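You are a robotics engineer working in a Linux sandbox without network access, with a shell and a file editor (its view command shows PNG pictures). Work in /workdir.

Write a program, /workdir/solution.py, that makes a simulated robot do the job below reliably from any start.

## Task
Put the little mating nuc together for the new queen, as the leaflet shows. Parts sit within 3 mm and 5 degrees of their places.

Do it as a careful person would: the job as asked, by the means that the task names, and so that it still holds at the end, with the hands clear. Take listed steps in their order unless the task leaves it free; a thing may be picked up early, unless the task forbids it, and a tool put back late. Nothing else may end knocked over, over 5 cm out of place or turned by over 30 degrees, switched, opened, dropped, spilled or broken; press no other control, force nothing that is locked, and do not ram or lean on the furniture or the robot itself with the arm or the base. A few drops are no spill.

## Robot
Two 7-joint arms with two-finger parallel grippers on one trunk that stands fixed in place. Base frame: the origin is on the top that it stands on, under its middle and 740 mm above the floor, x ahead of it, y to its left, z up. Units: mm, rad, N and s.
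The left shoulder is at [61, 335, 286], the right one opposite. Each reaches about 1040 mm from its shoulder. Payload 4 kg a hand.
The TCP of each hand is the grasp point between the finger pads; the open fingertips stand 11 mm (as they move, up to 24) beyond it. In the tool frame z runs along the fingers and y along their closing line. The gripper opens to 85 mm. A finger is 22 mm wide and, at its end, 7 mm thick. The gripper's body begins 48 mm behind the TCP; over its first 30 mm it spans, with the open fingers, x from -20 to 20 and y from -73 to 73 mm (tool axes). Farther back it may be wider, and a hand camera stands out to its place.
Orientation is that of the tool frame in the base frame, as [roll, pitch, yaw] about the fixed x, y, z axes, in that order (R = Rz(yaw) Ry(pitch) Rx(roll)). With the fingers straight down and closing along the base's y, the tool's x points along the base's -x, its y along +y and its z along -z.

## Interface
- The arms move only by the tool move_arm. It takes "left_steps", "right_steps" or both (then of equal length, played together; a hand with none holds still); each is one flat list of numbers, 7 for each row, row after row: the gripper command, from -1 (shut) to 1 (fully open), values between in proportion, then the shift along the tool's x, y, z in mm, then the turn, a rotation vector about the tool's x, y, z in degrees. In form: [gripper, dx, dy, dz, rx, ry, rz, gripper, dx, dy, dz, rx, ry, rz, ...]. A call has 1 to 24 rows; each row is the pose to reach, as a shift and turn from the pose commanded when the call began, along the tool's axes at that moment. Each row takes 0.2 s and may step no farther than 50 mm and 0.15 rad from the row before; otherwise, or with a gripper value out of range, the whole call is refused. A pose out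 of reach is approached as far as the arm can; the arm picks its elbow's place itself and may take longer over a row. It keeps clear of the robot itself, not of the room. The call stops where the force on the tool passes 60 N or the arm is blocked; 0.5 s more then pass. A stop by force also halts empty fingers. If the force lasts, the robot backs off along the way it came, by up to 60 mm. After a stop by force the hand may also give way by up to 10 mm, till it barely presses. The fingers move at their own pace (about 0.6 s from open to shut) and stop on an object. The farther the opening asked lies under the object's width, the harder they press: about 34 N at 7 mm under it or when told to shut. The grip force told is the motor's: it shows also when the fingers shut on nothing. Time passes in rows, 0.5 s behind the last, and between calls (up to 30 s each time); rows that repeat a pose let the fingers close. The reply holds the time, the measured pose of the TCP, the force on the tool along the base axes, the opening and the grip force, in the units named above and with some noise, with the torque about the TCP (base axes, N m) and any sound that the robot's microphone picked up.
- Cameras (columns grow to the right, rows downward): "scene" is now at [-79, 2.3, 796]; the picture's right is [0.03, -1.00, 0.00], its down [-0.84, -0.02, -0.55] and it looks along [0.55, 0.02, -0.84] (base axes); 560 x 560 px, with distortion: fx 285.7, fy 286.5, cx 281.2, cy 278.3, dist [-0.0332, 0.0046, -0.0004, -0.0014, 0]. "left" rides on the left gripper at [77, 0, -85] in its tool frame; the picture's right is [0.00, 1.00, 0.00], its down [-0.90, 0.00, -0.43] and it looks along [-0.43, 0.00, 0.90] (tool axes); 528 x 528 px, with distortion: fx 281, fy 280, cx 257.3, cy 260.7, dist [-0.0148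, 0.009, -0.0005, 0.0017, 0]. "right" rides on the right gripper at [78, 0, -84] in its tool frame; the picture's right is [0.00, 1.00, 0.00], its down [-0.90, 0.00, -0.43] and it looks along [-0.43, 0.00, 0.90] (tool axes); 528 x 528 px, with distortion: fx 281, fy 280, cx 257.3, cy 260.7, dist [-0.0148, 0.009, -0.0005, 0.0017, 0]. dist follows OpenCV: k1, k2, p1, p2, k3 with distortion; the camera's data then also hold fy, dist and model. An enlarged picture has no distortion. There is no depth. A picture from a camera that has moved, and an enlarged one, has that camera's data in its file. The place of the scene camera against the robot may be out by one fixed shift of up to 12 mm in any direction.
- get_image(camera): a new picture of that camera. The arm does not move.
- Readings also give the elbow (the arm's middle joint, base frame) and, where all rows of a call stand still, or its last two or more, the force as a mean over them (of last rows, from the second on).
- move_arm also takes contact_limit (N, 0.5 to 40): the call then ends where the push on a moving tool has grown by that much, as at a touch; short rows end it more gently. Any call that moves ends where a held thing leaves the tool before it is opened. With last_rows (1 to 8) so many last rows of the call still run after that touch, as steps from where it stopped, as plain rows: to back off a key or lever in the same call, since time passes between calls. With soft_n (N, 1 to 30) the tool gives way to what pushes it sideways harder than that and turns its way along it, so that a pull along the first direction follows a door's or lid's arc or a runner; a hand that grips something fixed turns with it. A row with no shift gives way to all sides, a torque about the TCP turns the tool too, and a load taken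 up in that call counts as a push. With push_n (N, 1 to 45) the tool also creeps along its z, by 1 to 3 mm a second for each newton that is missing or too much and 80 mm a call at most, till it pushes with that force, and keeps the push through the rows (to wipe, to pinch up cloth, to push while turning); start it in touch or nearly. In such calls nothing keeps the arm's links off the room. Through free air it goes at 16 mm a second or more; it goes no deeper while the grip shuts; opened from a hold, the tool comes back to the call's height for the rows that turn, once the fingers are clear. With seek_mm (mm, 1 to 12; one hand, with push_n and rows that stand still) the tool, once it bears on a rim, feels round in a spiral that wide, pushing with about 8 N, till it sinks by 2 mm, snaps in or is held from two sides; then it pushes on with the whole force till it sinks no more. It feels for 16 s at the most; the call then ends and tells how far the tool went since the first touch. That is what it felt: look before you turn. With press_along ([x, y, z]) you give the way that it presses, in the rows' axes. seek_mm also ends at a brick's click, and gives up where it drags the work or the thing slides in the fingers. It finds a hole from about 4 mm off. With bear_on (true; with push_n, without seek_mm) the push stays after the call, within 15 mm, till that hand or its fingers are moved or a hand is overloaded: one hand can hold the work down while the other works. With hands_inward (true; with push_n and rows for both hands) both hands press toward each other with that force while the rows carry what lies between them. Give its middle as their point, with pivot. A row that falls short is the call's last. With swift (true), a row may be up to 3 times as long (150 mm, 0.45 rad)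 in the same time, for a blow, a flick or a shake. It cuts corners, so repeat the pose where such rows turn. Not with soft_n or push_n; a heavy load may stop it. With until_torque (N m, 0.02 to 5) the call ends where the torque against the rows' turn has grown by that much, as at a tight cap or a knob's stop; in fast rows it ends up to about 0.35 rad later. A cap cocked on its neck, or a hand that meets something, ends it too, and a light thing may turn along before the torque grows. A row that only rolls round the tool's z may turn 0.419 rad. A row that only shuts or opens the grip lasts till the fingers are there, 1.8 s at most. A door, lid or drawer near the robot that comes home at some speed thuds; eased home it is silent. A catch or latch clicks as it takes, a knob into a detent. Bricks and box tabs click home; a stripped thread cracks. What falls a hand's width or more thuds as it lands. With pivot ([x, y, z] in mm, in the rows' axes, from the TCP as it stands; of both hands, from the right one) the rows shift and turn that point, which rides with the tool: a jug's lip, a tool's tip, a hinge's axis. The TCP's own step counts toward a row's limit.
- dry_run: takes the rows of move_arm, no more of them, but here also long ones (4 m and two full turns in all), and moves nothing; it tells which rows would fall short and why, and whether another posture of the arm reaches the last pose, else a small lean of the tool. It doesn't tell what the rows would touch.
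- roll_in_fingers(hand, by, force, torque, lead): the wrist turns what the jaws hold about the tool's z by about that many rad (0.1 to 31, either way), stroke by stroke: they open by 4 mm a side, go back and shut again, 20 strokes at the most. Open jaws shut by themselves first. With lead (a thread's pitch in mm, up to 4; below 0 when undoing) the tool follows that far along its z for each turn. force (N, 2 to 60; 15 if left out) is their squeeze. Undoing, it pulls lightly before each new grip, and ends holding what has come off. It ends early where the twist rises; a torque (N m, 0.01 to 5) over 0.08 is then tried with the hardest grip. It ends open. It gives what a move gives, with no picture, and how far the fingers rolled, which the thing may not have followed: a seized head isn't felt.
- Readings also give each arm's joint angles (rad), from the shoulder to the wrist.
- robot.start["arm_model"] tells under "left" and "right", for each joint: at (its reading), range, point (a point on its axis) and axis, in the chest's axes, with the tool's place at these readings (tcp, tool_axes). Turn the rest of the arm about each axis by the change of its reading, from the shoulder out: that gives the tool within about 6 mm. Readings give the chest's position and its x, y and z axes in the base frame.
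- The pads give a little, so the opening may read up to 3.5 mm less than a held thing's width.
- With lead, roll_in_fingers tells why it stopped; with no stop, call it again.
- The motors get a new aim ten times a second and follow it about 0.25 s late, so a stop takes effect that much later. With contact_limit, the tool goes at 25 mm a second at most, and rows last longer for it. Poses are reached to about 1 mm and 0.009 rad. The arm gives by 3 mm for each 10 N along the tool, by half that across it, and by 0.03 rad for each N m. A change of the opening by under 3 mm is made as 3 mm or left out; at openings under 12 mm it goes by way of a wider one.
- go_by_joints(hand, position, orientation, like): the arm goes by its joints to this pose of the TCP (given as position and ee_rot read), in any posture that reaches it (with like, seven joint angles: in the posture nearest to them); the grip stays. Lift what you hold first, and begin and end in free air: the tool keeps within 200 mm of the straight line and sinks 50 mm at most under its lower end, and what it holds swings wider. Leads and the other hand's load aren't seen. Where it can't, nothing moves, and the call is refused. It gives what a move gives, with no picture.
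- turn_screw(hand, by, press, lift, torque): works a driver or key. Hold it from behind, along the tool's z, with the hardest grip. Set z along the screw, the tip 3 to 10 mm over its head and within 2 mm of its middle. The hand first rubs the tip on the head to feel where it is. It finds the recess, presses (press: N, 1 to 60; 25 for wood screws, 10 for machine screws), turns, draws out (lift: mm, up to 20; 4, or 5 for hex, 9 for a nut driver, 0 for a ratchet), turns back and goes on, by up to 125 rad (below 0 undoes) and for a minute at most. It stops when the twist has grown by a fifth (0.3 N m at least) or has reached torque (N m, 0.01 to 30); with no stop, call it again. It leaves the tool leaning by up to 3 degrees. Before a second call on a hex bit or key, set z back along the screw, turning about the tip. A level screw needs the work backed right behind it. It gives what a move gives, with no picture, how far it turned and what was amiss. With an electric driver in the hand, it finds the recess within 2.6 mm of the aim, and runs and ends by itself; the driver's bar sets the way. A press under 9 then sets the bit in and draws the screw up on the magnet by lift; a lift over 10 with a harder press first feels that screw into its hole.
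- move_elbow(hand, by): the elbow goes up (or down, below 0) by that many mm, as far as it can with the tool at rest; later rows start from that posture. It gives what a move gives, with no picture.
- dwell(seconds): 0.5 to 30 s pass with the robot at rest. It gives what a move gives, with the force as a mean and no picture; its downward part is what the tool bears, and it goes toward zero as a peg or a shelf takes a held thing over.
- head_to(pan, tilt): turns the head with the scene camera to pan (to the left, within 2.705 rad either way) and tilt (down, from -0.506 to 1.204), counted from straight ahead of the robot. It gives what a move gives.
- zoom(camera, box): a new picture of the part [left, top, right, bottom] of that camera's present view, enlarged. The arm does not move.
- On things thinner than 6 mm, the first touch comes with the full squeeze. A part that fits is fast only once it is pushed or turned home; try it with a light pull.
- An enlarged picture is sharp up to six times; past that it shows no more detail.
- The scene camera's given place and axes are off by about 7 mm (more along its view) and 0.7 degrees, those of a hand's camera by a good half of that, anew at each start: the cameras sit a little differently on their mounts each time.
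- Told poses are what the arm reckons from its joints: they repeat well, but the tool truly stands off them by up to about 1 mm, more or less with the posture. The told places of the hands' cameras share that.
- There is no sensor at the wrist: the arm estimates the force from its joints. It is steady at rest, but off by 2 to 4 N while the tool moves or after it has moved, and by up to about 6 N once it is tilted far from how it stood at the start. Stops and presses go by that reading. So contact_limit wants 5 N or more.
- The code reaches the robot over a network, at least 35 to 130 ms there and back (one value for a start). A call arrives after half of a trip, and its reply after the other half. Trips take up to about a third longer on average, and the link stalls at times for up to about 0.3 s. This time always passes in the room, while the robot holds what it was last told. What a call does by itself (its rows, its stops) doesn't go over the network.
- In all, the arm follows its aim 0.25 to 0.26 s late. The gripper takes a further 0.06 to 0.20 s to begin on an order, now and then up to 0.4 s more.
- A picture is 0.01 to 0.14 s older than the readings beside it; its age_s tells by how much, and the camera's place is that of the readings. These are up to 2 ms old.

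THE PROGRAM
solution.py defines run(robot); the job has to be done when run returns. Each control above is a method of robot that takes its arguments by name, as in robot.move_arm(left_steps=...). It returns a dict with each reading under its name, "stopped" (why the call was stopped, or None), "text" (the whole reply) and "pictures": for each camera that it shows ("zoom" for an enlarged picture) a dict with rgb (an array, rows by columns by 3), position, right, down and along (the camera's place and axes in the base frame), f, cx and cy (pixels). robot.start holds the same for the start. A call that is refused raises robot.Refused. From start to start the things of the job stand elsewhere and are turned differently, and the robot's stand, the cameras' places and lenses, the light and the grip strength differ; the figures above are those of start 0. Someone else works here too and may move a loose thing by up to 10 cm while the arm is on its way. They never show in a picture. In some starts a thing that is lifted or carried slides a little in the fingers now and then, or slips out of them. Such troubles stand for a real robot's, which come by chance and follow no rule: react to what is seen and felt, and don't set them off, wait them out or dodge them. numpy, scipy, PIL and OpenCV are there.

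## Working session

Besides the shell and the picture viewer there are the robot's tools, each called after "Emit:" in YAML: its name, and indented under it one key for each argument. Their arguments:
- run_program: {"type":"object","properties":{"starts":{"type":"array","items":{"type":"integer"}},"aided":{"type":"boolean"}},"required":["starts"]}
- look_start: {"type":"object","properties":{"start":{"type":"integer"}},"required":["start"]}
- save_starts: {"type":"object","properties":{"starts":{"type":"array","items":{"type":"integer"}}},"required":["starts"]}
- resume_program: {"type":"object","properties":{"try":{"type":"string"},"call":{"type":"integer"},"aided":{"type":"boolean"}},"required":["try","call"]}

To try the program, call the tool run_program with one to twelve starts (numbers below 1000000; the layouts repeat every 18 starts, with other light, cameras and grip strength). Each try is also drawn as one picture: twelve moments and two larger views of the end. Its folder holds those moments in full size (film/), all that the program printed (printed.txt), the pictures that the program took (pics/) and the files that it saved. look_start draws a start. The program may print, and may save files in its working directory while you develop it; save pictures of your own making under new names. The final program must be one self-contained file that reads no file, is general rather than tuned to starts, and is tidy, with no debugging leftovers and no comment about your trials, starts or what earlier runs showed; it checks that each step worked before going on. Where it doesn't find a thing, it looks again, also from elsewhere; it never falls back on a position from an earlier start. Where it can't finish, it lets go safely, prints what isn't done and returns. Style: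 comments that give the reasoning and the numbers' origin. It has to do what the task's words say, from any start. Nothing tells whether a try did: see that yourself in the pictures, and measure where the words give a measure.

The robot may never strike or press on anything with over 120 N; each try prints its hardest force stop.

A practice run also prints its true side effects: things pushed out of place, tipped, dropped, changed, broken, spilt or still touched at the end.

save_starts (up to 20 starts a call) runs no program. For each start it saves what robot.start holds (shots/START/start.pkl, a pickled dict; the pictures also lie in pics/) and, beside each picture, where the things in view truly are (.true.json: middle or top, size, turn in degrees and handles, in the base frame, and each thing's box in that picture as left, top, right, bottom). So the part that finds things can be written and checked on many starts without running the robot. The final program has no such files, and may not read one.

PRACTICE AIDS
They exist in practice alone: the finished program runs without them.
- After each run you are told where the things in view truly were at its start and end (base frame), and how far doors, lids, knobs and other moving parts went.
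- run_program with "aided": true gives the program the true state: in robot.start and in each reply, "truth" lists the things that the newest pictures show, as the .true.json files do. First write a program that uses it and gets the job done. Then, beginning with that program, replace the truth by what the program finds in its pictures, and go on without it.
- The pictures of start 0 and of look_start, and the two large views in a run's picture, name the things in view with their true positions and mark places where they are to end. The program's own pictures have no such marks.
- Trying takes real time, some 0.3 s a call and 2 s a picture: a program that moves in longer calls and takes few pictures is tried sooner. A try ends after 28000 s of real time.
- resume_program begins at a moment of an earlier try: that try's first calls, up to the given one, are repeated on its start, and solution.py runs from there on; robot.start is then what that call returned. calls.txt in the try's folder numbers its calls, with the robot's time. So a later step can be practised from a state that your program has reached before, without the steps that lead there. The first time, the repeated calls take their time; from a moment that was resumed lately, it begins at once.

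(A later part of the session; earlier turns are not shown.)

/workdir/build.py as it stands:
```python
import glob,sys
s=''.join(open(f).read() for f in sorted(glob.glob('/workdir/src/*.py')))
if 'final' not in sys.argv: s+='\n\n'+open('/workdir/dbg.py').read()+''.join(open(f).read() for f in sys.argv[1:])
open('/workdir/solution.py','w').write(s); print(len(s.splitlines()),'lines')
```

```bash
cd /workdir; cat dbg.py; cat sim.py
```

```text
# ---- practice-only logging, appended to the program by build.py
import os, pickle, sys, time
LOG = open("log.txt", "w")
def _f(T):
    return "None" if T is None else "(%.1f %.1f %.1f|%.1f %.1f %.1f)" % (*T[:3, 3], *Rotation.from_matrix(T[:3, :3]).as_euler("xyz", degrees=True))
def _who():
    f, names = sys._getframe(2), []
    while f and len(names) < 4:
        if f.f_code.co_name[0] not in "_<" and f.f_code.co_name not in ("run", "install", "work_through"):
            names.append(f.f_code.co_name)
        f = f.f_back
    return "<".join(names)
def _log(*a):
    print(*a, file=LOG, flush=True)
_S = dict(n=0, calls=0, clock=0)
def _wrap(cls, name):
    def deco(fn):
        old = getattr(cls, name)
        setattr(cls, name, lambda self, *a, **k: fn(old, self, *a, **k))
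    return deco
@_wrap(Cell, "take_in")
def _take_in(old, self, reply):
    _S["calls"] += 1; _S["clock"] = reply["clock"]; _S["reply"] = reply
    return old(self, reply)
@_wrap(Cell, "play")
def _play(old, self, arm, rows, **k):
    stopped = "exc"
    try:
        stopped = old(self, arm, rows, **k)
        return stopped
    finally:
        r = _S["reply"]
        _log("#%d t%.0f %s %s n=%d" % (_S["calls"], _S["clock"], arm.name[0], _who(), len(rows)), _f(arm.T), "err", np.round(arm.T[:3, 3] - rows[-1][:3, 3], 1), "%.2f" % angle(arm.T, rows[-1]),
             "F", np.round(arm.force, 1), "o%.1f" % arm.opening, np.round(arm.q, 1) if len(rows) > 8 and not k else "", "STOP " + stopped[:90] if stopped else "")
@_wrap(Cell, "look")
def _look(old, self, arm, *a):
    v = old(self, arm, *a)
    _S["n"] += 1; _S["calls"] += 1; v.n = _S["n"]
    cv2.imwrite("v%03d.png" % v.n, v.rgb[:, :, ::-1])
    pickle.dump(dict(f=v.f, centre=v.centre, told=v.told, camera=v.camera.name, mount=v.camera.mount, cast=v.camera.cast, tools=v.tools, openings=v.openings, balls=v.balls, state=_state(self)), open("v%03d.pk" % v.n, "wb"))
    _log("#%d view %d %s %s" % (_S["calls"], v.n, v.camera.name, _who()))
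    return v
def _state(job):
    return [(t.T, "body" if t.holder is job.body else t.holder) for t in (job.board, job.leaflet, job.body, *job.parts)]
@_wrap(Watch, "track")
def _track(old, self, part, views):
    before = part.T; ok = old(self, part, views)
    extra = ""
    if part.held:
        extra = "slid " + _f(part.T @ part.grip.T)
    if part is not self.body:
        extra += " inbody " + _f(inv(self.body.T) @ part.place(self.tools()))
    _log("   track", part.name, "%.2f" % agreement(views[-1:], part, self.things()), ok, "d%.1f" % displacement(part.shape, before, part.T), "" if part.held else _f(part.T), extra)
    pickle.dump(_state(self), open("s%03d.pk" % views[-1].n, "wb"))
    return ok
_best_of = best_of
def best_of(thing, poses, views, *a, **k):
    r = _best_of(thing, poses, views, *a, **k)
    _log("   best", getattr(thing, "name", "board/leaflet"), _who(), " ".join("%.2f" % s for s, _ in r), _f(r[0][1]))
    return r
@_wrap(Watch, "survey")
def _survey(old, self):
    old(self)
    _log("mounts", *[_f(c.mount) + str(np.round(c.cast[:2], 2)) for c in (self.scene, *(a.camera for a in self.arms.values()))])
    pickle.dump((_state(self), {c.name: (c.mount, c.cast) for c in (self.scene, *(a.camera for a in self.arms.values()))}), open("survey.pk", "wb"))
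@_wrap(Watch, "inspect")
def _inspect(old, self, part):
    ok = old(self, part)
    for v in part.views:
        pickle.dump(_state(self), open("s%03d.pk" % v.n, "wb"))
    return ok
@_wrap(Job, "plan_pick")
def _plan(old, self, part):
    t = time.process_time(); arm, grip, opening = r = old(self, part)
    _log("== plan", part.name, arm.name, "w", grip.width, opening, "cost %.1f" % grip.cost, _f(grip.T), "lean %.0f" % lean(part.T @ grip.T), "%.1fs" % (time.process_time() - t))
    return r
@_wrap(Job, "install")
def _install(old, self, part):
    _log("==== install", part.name)
    try:
        return old(self, part)
    except Exception as e:
        _log("!!!!", repr(e)); raise
from dev import *
RGB={k:None for k in COLOURS}
def rgb_of(c,level):
    u,v=COLOURS[c][0]-.08,COLOURS[c][1]-.04; g=level-(u+v)/3
    return np.exp([g+u,g,g+v])-8
LIGHT=unit([.3,.5,1.])
def render(T,f,cx,cy,n,things,tools,rng):
    uv=np.stack(np.meshgrid(np.arange(n)+.5,np.arange(n)+.5),-1)
    rays=(unit(np.concatenate([(uv-(cx,cy))/f,np.ones((n,n,1))],-1))@T[:3,:3].T).astype(np.float32)
    depth=np.where(rays[...,2]<-.01,-T[2,3]/np.minimum(rays[...,2],-.01),1e5).astype(np.float32); im=np.zeros((n,n,3),np.float32)+(200,170,125)
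    for th in sorted(things,key=lambda t:t.shape.clear):
        P=th.place(tools); eye=apply(inv(P),T[:3,3])
        for so in th.shape.solids:
            L=apply(inv(T)@P,so.corners)
            if L[:,2].max()<1: continue
            px=L[:,:2]/np.maximum(L[:,2:],1)*f+(cx,cy)
            (x0,y0),(x1,y1)=np.clip([px.min(0)-1,px.max(0)+2],0,n).astype(int)
            if x1<=x0 or y1<=y0: continue
            N=(P[:3,:3]@so.normals.T).astype(np.float32); rate=rays[y0:y1,x0:x1]@N+1e-9
            cr=(so.offsets-so.normals@eye).astype(np.float32)/rate; e=np.where(rate<0,cr,0); k=e.argmax(-1); en=e.max(-1)
            hit=(en<np.where(rate>0,cr,np.inf).min(-1))&(en<depth[y0:y1,x0:x1])&(en>0)
            c=so.colour or 'black'; lo,hi=COLOURS[c][4:]
            lv=np.clip(hi-.25-.55*(1-LIGHT@N),lo+.1,9) if so.colour else 3+.3*(LIGHT@N)
            col=np.array([rgb_of(c,l) for l in lv])[k]
            if c=='clear':
                H=apply(inv(P),T[:3,3]+rays[y0:y1,x0:x1]*en[...,None])
                for x,y,z,r in th.shape.holes: hit&=np.hypot(H[...,0]-x,H[...,1]-y)>r
                col=.75*im[y0:y1,x0:x1]+.25*col
            depth[y0:y1,x0:x1][hit]=en[hit]; im[y0:y1,x0:x1][hit]=col[hit]
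    return np.clip(cv2.GaussianBlur(im,(0,0),.6)+rng.normal(0,1.5,im.shape),0,255).astype(np.uint8)
SH={'nuc body':BODY,'comb frame':FRAME,'queen excluder':EXCLUDER,'fondant feeder':FEEDER,'nuc roof':ROOF,'crown board':CROWN,'nuc board':BOARD,'cell plug':PLUG,'feed hole cork':CORK,'entrance slide':RED,'vent slide':GREEN,'nuc leaflet':LEAFLET}
ROOFP=Shape([box(-115,115,-75,75,31.5,32.5,'white'),box(-40,40,-7,7,32.5,52.5,'handle'),*(box(s*110,s*115,-75,75,0,22,'white') for s in(1,-1)),*(box(-110,110,s*70,s*75,0,22,'white') for s in(1,-1))],5)
def gap2(a,A,b,B):
    a,b=(ROOFP if x is ROOF else x for x in(a,b))
    if np.linalg.norm(apply(A,a.middle)-apply(B,b.middle))>a.radius+b.radius+1: return 9
    if b is CROWN and a in(PLUG,CORK):
        p=apply(inv(B)@A,a.probes); d=b.distance(p)
        for x,y,z,r in b.holes: d=np.maximum(d,r-np.hypot(p[:,0]-x,p[:,1]-y))
        return d.min()
    return min(b.distance(apply(inv(B)@A,a.edges['points'])).min(),a.distance(apply(inv(A)@B,b.edges['points'])).min())
class Sim:
    class Refused(Exception): pass
    def __init__(s,st,seed=0):
        s.rng=np.random.default_rng(st+100*seed); s.d=pickle.load(open(f'/workdir/shots/{st}/start.pkl','rb')); s.start=dict(s.d); s.clock=0; s.n=0; s.hook=None
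        s.A={h:Arm(h,s.d) for h in('left','right')}; s.th=[]; s.mount={c:pose(s.rng.normal(0,2 if c!='scene' else 5,3),rot(s.rng.normal(0,.003,3))) for c in('left','right','scene')}
        s.hold={h:None for h in s.A}; s.hits=[]
        for t in sorted(truth(st),key=lambda t:t['tilt']>3):
            if t['name'] not in SH: continue
            sh=SH[t['name']]; T=turn(EZ,t['yaw']); z=t['foot_top_z'][0]
            if t['tilt']>20 or (sh in (RED,GREEN) and z<5):
                R=[R for R in sh.rests if (R[2,1]>.8 if sh is not PLUG else abs(R[2,2])<.6)][0]
                if sh is not PLUG and t['tilt']>83: R=[R for R in sh.rests if R[2,1]<-.9][0]
                if sh is not PLUG and t['tilt']==90: R=[R for R in sh.rests if abs(R[2,0])>.7][0]
                T=T@pose(R=R)
            c=apply(T,sh.corners); T=shift(*(np.array(t['centre'][:2])-(c.min(0)+c.max(0))[:2]/2 if sh is not BODY else np.array(t['centre'][:2])-apply(T,sh.middle)[:2]),z-c[:,2].min())@T
            if sh is BOARD or sh is LEAFLET: T[2,3]=0
            th=Thing(sh,T); th.name=t['name']; s.th.append(th)
            if t['tilt']>3: th.T=raised(T,60); s.fall(th)
        for th in s.th:
            if th.shape is FEEDER: th.T=raised(th.T,20); s.fall(th)
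    def tools(s): return {h:a.T for h,a in s.A.items()}
    def worst(s,th,T):
        return min([(gap2(th.shape,T,o.shape,o.place(s.tools())),o.name) for o in s.th if o is not th and not(o.shape is BOARD and th.shape in(PLUG,CORK) and tilt(T)<5 and T[2,3]>10)]+[(apply(T,th.shape.corners)[:,2].min(),'table')])
    def fall(s,th):
        z=0
        for step in(2,.25):
            while s.worst(th,raised(th.T,-step))[0]>-.12 and z<500: th.T=raised(th.T,-step); z+=step
        return z
    def reply(s,stopped=None):
        r={'stopped':stopped,'clock':s.clock,'pictures':{},'text':''}
        for h,a in s.A.items():
            r.update({h+'_position':a.T[:3,3].round(1).tolist(),h+'_ee_rot':Rotation.from_matrix(a.T[:3,:3]).as_euler('xyz').round(3).tolist(),h+'_force':[0,0,0],h+'_joint angles':a.q.tolist(),h+'_opening':a.opening})
        if s.hook: s.hook(s)
        return r
    def ik(s,a,T):
        q=a.q
        for _ in range(4):
            P,pts,ax=a.chain(q); J=np.vstack([np.cross(ax,P[:3,3]-pts).T/300,ax.T]); e=step_between(P,T); e[:3]/=300
            q=np.clip(q+J.T@np.linalg.solve(J@J.T+1e-4*np.eye(6),e),*a.range.T)
        P=a.chain(q)[0]; a.q=q; a.T=T if apart(P,T)<2 and angle(P,T)<1 else P
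    def touch(s,h):
        a=s.A[h]; G=gripper_shape(round(a.opening)); P=gripper_probes(round(a.opening))[0]; W=apply(a.T,P)
        g=[(o.shape.distance(apply(inv(o.place(s.tools())),W)).min(),'finger-'+o.name) for o in s.th if o is not s.hold[h]]+[(W[:,2].min(),'finger-table')]
        o=s.A['left' if h=='right' else 'right']; g.append((gripper_shape(round(o.opening)).distance(apply(inv(o.T),W)).min(),'hands'))
        if s.hold[h] is not None and s.hold[h].holder==h: g.append(s.worst(s.hold[h],s.hold[h].place(s.tools())))
        return min(g)
    def move_arm(s,left_steps=None,right_steps=None,contact_limit=None,**kw):
        h='left' if left_steps else 'right'; a=s.A[h]; rows=np.reshape(left_steps or right_steps,(-1,7)); T0=prev=a.T; s.clock+=.6
        P=[T0@pose(r[1:4],rot(np.radians(r[4:]))) for r in rows]
        if len(rows)>24 or any(apart(A,B)>50 or angle(A,B)>8.6 for A,B in zip([T0]+P,P)) or np.abs(rows[:,0]).max()>1: raise s.Refused('bad rows')
        s.grip(h,42.5*(rows[0,0]+1)); g0=min(s.touch(h)[0],0)
        for T in P:
            n=int(apart(prev,T)/(.7 if contact_limit else 12))+1; s.clock+=max(.2,apart(prev,T)/25 if contact_limit else 0)
            for k in range(1,n+1):
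                old=a.T,a.q; s.ik(a,nudged(prev,step_between(prev,T)*k/n)); g,what=s.touch(h)
                if g<g0-.3:
                    if contact_limit: a.T,a.q=old; print('   sim: contact',what); return s.reply('the force on the tool changed by as much as was asked')
                    if g<g0-1.2: a.T,a.q=old; s.hits.append(what); print('   SIM: CRASH',h,what,g); return s.reply('force')
            prev=T
        return s.reply()
    def grip(s,h,w):
        a=s.A[h]; th=s.hold[h]
        if th is not None:
            if w>a.opening:
                s.hold[h]=None; a.opening=w; o='left' if h=='right' else 'right'
                if th.holder==h:
                    th.T=th.place(s.tools()); th.holder=None
                    if s.hold[o] is th: th.T=inv(s.A[o].T)@th.T; th.holder=o
                    else:
                        z=s.fall(th)
                        if z>3: print('   SIM: fell',th.name,z)
            return
        if w<a.opening-1:
            best=None
            for th in s.th:
                if th.shape in(BOARD,LEAFLET): continue
                for wd in np.arange(a.opening,w-.01,-1.):
                    p=apply(inv(a.T)@th.place(s.tools()),np.vstack([th.shape.edges['points'],th.shape.skin['points']])); tip=fingertip(wd)
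                    p=p[(abs(p[:,0])<11)&(p[:,2]<tip)&(p[:,2]>tip-39)&(abs(p[:,1])<a.opening/2)]
                    if not len(p): 
                        if wd<a.opening-14: break
                        continue
                    if np.ptp(p[:,1])>=wd-.5:
                        if best is None or np.ptp(p[:,1])>best[0]: best=np.ptp(p[:,1]),th,(p[:,1].max()+p[:,1].min())/2
                        break
            if best:
                wd,th,y=best; a.opening=wd-.8; s.hold[h]=th
                if abs(y)>2: print('   SIM: off-centre grip',y)
                if th.holder is None: th.T=shift(y=-y)@inv(a.T)@th.T; th.holder=h
                return
        a.opening=w
    def go_by_joints(s,hand,position,orientation,like):
        a=s.A[hand]; a.q=np.array(like,float); T=pose(position,Rotation.from_euler('xyz',orientation).as_matrix())
        for R in rows_between(a.chain(a.q)[0],T): s.ik(a,R)
        s.clock+=9; print('   sim: go_by_joints',hand,a.q); return s.reply()
    def zoom(s,camera,box):
        p=s.d['pictures'][camera]; n=len(p['rgb']); k=n/(box[2]-box[0]); s.n+=1; s.clock+=.2
        T=View(p,Camera(camera)).told if camera=='scene' else s.A[camera].T@s.A[camera].eye
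        f,cx,cy=p['f']*k,(p['cx']-box[0])*k,(p['cy']-box[1])*k
        G=[Thing(gripper_shape(round(a.opening),h!=camera),a.T) for h,a in s.A.items()]
        rgb=render(T@s.mount[camera],f,cx,cy,n,s.th+G,s.tools(),s.rng); s.last=rgb
        return {'pictures':{'zoom':dict(rgb=rgb,position=T[:3,3],right=T[:3,0],down=T[:3,1],along=T[:3,2],f=f,cx=cx,cy=cy)}}
    def report(s):
        B=[t for t in s.th if t.shape is BODY][0].T; out=[]
        for t in s.th:
            seats=[x for st in list_steps() for p in st if p.shape is t.shape for x in p.seats]
            if seats: out.append('%s %.1f'%(t.name[:6],min(apart(inv(B)@t.place(s.tools()),x) for x in seats)))
        print('END t=%.0f pics=%d hits=%s'%(s.clock,s.n,s.hits),', '.join(out))
if __name__=='__main__':
    os.makedirs('/tmp/sim'+sys.argv[1],exist_ok=True); os.chdir('/tmp/sim'+sys.argv[1]); exec(open('/workdir/dbg.py').read()); _sv=Watch.survey
    for st in sys.argv[1:]:
        s=Sim(int(st)); t0=time.time(); print('=== start',st)
        def sv(job):
            _sv(job); print('survey %.0fs'%(time.time()-t0),'body',job.body.sure,*['%s:%s'%(p.name[:5],'None' if p.T is None else '%.1f'%min(np.linalg.norm(middle_of(p)-middle_of(t)) for t in s.th if t.shape is p.shape)) for p in [job.body]+job.parts])
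        Job.survey=sv
        run(s); s.report(); print('cpu %.0f'%(time.time()-t0))
```

```bash
cd /workdir; cat lg.py rp.py t20.py t21.py ov.py dev.py; ls runs
```

```text
import sys,re
# usage: lg.py run 'part name' occurrence_from count [moves]
L=open('runs/%s/log.txt'%sys.argv[1] if sys.argv[1][0]!='/' else sys.argv[1]+'/log.txt').read().split('==== install ')[1:]
if len(sys.argv)==2:
    for i,b in enumerate(L):
        t=re.findall(r' t(\d+) ',b) or ['?']; e=re.findall(r'!!!! (.*)',b); print(i,b.split('\n')[0],'t',t[0],t[-1],'entries',b.count('sight<try_entry'),e[0][8:-1] if e else '')
    sys.exit()
a,b=(list(map(int,sys.argv[2].split('-')))*2)[:2]; mx=int(sys.argv[3]) if len(sys.argv)>3 else 999; out=[]
for blk in L[a:b+1]:
    for l in blk.split('\n'):
        if re.match(r'#\d+ t\d+ . (shift_to|travel<(park|go_and))',l) and 'STOP' not in l and 'all' not in sys.argv: continue
        l=re.sub(r'<(try_entry|seat_part|insert|close_on|pick|find|inspect|hand_over)(?=[< ]|$)','',l); l=re.sub(r'stopped in row (\d+).*',r'\1',l); l=re.sub(r'\[( *-?\d\.\d? *){7}\]','',l); l=re.sub(r' +',' ',l)
        if ' view ' in l: out.append(' v'+l.split()[2]+l.split()[3][0]); continue
        if 'track nuc body' in l: out.append(' |b '+' '.join(re.sub(r'True ','',l[15:]).split()[:2])); continue
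        l=re.sub(r'track [a-z ]+','',l) if l.startswith(' track') and not out.append('') else l
        if l.startswith(' ') and re.match(r' [01]\.',l): out.append(l.replace('True ','')); continue
        if re.match(r'#\d+ t',l) and 'full' not in sys.argv: l=re.sub(r'\([^)]*\) ','',l,1)
        out.append(('' if l.startswith(' track') else '\n')+l.replace('True ',''))
print('\n'.join(''.join(out).split('\n')[:mx]))
# replay helper for run 008: views with the camera placed by the arm's readings, recalibrated with the pads
from ov import *
import re
def readings(d):
    last={}; out={}
    for l in open(d+'/log.txt'):
        m=re.match(r'#\d+ t\d+ (.) .*? n=\d+ \((.*?)\|(.*?)\)',l)
        if m: last[m[1]]=pose(list(map(float,m[2].split())),Rotation.from_euler('xyz',list(map(float,m[3].split())),degrees=True).as_matrix())
        m=re.match(r'#\d+ view (\d+) ',l)
        if m: out[int(m[1])]=dict(last)
    return out
FIX=[1e-3]*3+[1e-5]*3
class Run:
    def __init__(s,name):
        s.d=d='runs/'+name; s.RD=readings(d); s.eye={}; s.cams=cams=newmounts()
        st,m=pickle.load(open(d+'/survey.pk','rb')); s.L=L=things_of(st)
        for c in cams: cams[c].cast=m[c][1]
        cams['scene'].mount=m['scene'][0]
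        for n in range(3,9):
            v=getview(d,n); h=v.camera.name
            if h not in s.eye: s.eye[h]=inv(s.RD[n][h[0]])@v.told
        c='/tmp/cal_'+name+'.pk'; V=s.V=[s.view(n) for n in range(3,9)]; board,body=L[0],L[2]
        if os.path.exists(c):
            cams['left'].mount,cams['right'].mount,board.T,body.T,cams['scene'].mount=pickle.load(open(c,'rb')); return
        pads=[Thing(PADS,np.eye(4),h) for h in('left','right')]; pri={p:(p.T,FIX) for p in pads}
        for h in('left','right'): cams[h].mount=np.eye(4)
        fit(V,pads,(),(16,10,6,3,1.5),pri,[cams['left'],cams['right']])
        best_of(body,[body.T],V,L,(12,6,3),2,standing)
        pri.update({board: standing(board.T @ shift(z=-board.T[2, 3]), 0.3), body: standing(body.T @ shift(z=MAT - body.T[2, 3]), 0.3)})
        fit(V,[board,body,*pads],L,(6,4,2.5,1.5,1.5),pri,[cams['left'],cams['right']])
        fit([s.view(2)],[board,body],L,(25,15,8,4,3),{t:(t.T,FIX) for t in(board,body)},[cams['scene']])
        pickle.dump((cams['left'].mount,cams['right'].mount,board.T,body.T,cams['scene'].mount),open(c,'wb'))
    def view(s,n):
        v=getview(s.d,n,s.cams); h=v.camera.name
        v.tools={k:s.RD[n][k[0]] for k in('left','right')}
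        if h!='scene': v.told=v.tools[h]@s.eye[h]
        return v
from rp import *
for s in (0,1,2,3,7,11,13):
    R=Run('008_start%d'%s); board,leaf,body=R.L[:3]; sc=R.view(2); V=R.V+[sc]
    t=[t for t in truth(s) if t['name']=='nuc leaflet'][0]; t0=time.time()
    P=search(LEAFLET,[sc],[board,body],0,board.T[:3,3])
    x,y,_=apply(inv(board.T),P[0][:3,3])
    poses=[board.T@shift(x+dx,y+dy,-board.T[2,3]) for dx in(0,-40,40,-80,80) for dy in (0,-30,30)]+P[:2]
    r=best_of(leaf,poses,[sc],[board,body],(30,15,8),4,standing)
    print(s,t['centre'],t['yaw'],'search',fmt(P[0]),'%.0fs'%(time.time()-t0)); print('    ',*['%.2f (%d %d %d)'%(a,*middle_of(Thing(LEAFLET,T))[:2],heading(T)) for a,T in r[:9]])
    r=best_of(leaf,[T for a,T in r[:3]],V,[board,body],(15,8,5),4,standing); print('    ',*['%.2f (%d %d %d)'%(a,*middle_of(Thing(LEAFLET,T))[:2],heading(T)) for a,T in r[:9]],'%.0fs'%(time.time()-t0))
from rp import *
NAMES=['board','leaf','body']+[p.name for st in list_steps() for p in st]
def pin(T,nom):
    s=T@inv(nom); return pose(s[:3,3]*(1,0,1),rot(rotvec(s)*EY))@nom
def rel(sh,T,nom):
    st=step_between(nom@pose(sh.middle),T@pose(sh.middle)); return '(%4.1f %4.1f %4.1f|%4.1f)'%(*st[:3],np.degrees(st[4]))
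R=Run('008_start'+sys.argv[1]); hold=None; body=R.L[2]
for n in sorted(R.RD):
    if n<9: continue
    v=R.view(n); L=v.before; held=[i for i,t in enumerate(L) if t.held]
    if not held: hold=None; continue
    i=held[0]; part=L[i]
    if hold!=(i,part.holder):
        hold=(i,part.holder); nom=part.T; anchor=None; print('\n',NAMES[i],part.holder,end=' ')
    if v.camera.name!=part.holder or v.f>300: continue
    O=[t for t in L if t.T is not None]; L[2].T=v.after[2].T
    if anchor is None:
        part.T=nom; fit([v],[part],O,(4,2,1.2,1),{part:(nom,[1.5,.5,1.5,.005,.015,.005])}); anchor=part.T
        print('v%d anchor'%n,rel(part.shape,anchor,nom),'%.2f'%agreement([v],part,O)); continue
    part.T=anchor; s0=agreement([v],part,O)
    fit([v],[part],O,(10,5,2.5,1.5,1),{part:(anchor,[6,.5,6,.005,.15,.005])}); s1=agreement([v],part,O); T1=part.T
    part.T=anchor; fit([v],[part],O,(3,1.5,1),{part:(anchor,[3,.5,3,.005,.05,.005])}); s2=agreement([v],part,O); T2=part.T
    z=(inv(L[2].T)@v.tools[part.holder]@anchor)[2,3]
    s,T=max((s1,T1),(s2,T2),key=lambda r:r[0]); slip=s>1.3*s0+.03
    print('   v%d z%3d %.2f | %.2f %s | %.2f %s %s'%(n,z,s0,s2,rel(part.shape,T2,anchor),s1,rel(part.shape,T1,anchor),'SLIP' if slip else ''))
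    if slip: anchor=T
from dev import *
SHAPES=[BOARD,LEAFLET,BODY]+[p.shape for st in list_steps() for p in st]
def things_of(state):
    L=[Thing(sh,T,h) for sh,(T,h) in zip(SHAPES,state)]
    for t in L:
        if t.holder=='body': t.holder=L[2]
    return L
def getview(d,n,cams=None):
    k=pickle.load(open(f'{d}/v{n:03d}.pk','rb')); c=Camera(k['camera']) if cams is None else cams[k['camera']]
    if cams is None: c.mount,c.cast=k['mount'],k['cast']
    T=k['told']; v=View(dict(rgb=cv2.imread(f'{d}/v{n:03d}.png')[:,:,::-1],f=k['f'],cx=k['centre'][0]+.5,cy=k['centre'][1]+.5,position=T[:3,3],right=T[:3,0],down=T[:3,1],along=T[:3,2]),c,k['tools'],k['openings'],k['balls'])
    v.before=things_of(k['state']); p=f'{d}/s{n:03d}.pk'; v.after=things_of(pickle.load(open(p,'rb'))) if os.path.exists(p) else v.before; v.n=n
    return v
if __name__=='__main__':
    a=sys.argv[1:]; raw='raw' in a; sv='sv' in a; sc=1.5 if 'big' in a else 1; ims=[]
    for x in a:
        if x in('raw','sv','big'): continue
        if not x.isdigit(): d=x if x[0]=='/' else 'runs/'+x; continue
        if sv:
            st,m=pickle.load(open(d+'/survey.pk','rb')); cams=newmounts()
            for c in cams: cams[c].mount,cams[c].cast=m[c]
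            v=getview(d,int(x),cams); L=things_of(st)
        else: v=getview(d,int(x)); L=v.after
        L=[t for t in L if t.T is not None]
        ims.append(label(overlay(v,[] if raw else [t for t in L if sv or t.shape not in(BOARD,LEAFLET)],L,sc),x))
    montage(ims,2 if sc>1 or len(ims)==4 else min(3,len(ims)))
import glob,pickle,json,sys,os,time
exec(''.join(open(f).read() for f in sorted(glob.glob('/workdir/src/*.py'))))
from rect import rectify
def truth(s):
    seen={}
    for c in ['scene','left','right']:
        for t in json.load(open(f'/workdir/shots/{s%18}/pics/000_{c}.true.json'))['things']:
            seen[(t['name'],tuple(t['centre']))]=t
    return list(seen.values())
def oldview(path,cam,mounts):
    return View(pickle.load(open(path+'.pkl','rb')),mounts[cam])
def overlay(v,things,others=(),scale=1):
    im=cv2.resize(v.rgb[:,:,::-1],None,fx=scale,fy=scale,interpolation=cv2.INTER_CUBIC)
    for t in things:
        n=v.outline(t,[o for o in (*things,*others) if o is not t])
        u=v.project(apply(t.place(v.tools),t.shape.edges['points'][n]))[0]
        for x,y in (u+.5)*scale-.5: cv2.circle(im,(int(x*16),int(y*16)),10,(255,0,255),-1,cv2.LINE_AA,4)
    return im
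def montage(ims,n,name='/workdir/m.png'):
    h=max(i.shape[0] for i in ims); w=max(i.shape[1] for i in ims)
    ims=[cv2.copyMakeBorder(i,0,h-i.shape[0],0,w-i.shape[1],cv2.BORDER_CONSTANT) for i in ims]
    while len(ims)%n: ims.append(np.zeros_like(ims[0]))
    cv2.imwrite(name,np.vstack([np.hstack(ims[i:i+n]) for i in range(0,len(ims),n)]))
def fmt(T): return '(%.1f %.1f %.1f | %.2f %.2f %.2f)'%(*T[:3,3],*Rotation.from_matrix(T[:3,:3]).as_euler('xyz',degrees=True))
np.set_printoptions(precision=2,suppress=True,linewidth=160)
def tools_of(r):
    return {h:pose(r[h+'_position'],Rotation.from_euler('xyz',r[h+'_ee_rot']).as_matrix()) for h in ('left','right')},{h:r[h+'_opening'] for h in ('left','right')}
def pk2(path,mounts):
    pic,cam,r=pickle.load(open(path+'.pk2','rb'))
    v=View(pic,mounts[cam])
    if cam!='scene':
        st=int(os.path.dirname(path).split('start')[1]); d=pickle.load(open(f'/workdir/shots/{st}/start.pkl','rb'))
        m0=inv(tools_of(d)[0][cam])@View(d['pictures'][cam],mounts[cam]).told
        v.tools={cam:v.told@inv(m0)}; v.openings={cam:85}
    v.reply=r; v.name=os.path.basename(path); return v
def newmounts(): return {c:Camera(c) for c in ('left','right','scene')}
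def label(im,t):
    im=im.copy(); cv2.putText(im,t,(4,16),0,.55,(0,255,255),1); return im
002_start1
003_start0
004_start0
005_start1
006_start13
006_start2
006_start4
006_start7
007_start7
008_start0
008_start1
008_start11
008_start13
008_start2
008_start3
008_start7
```

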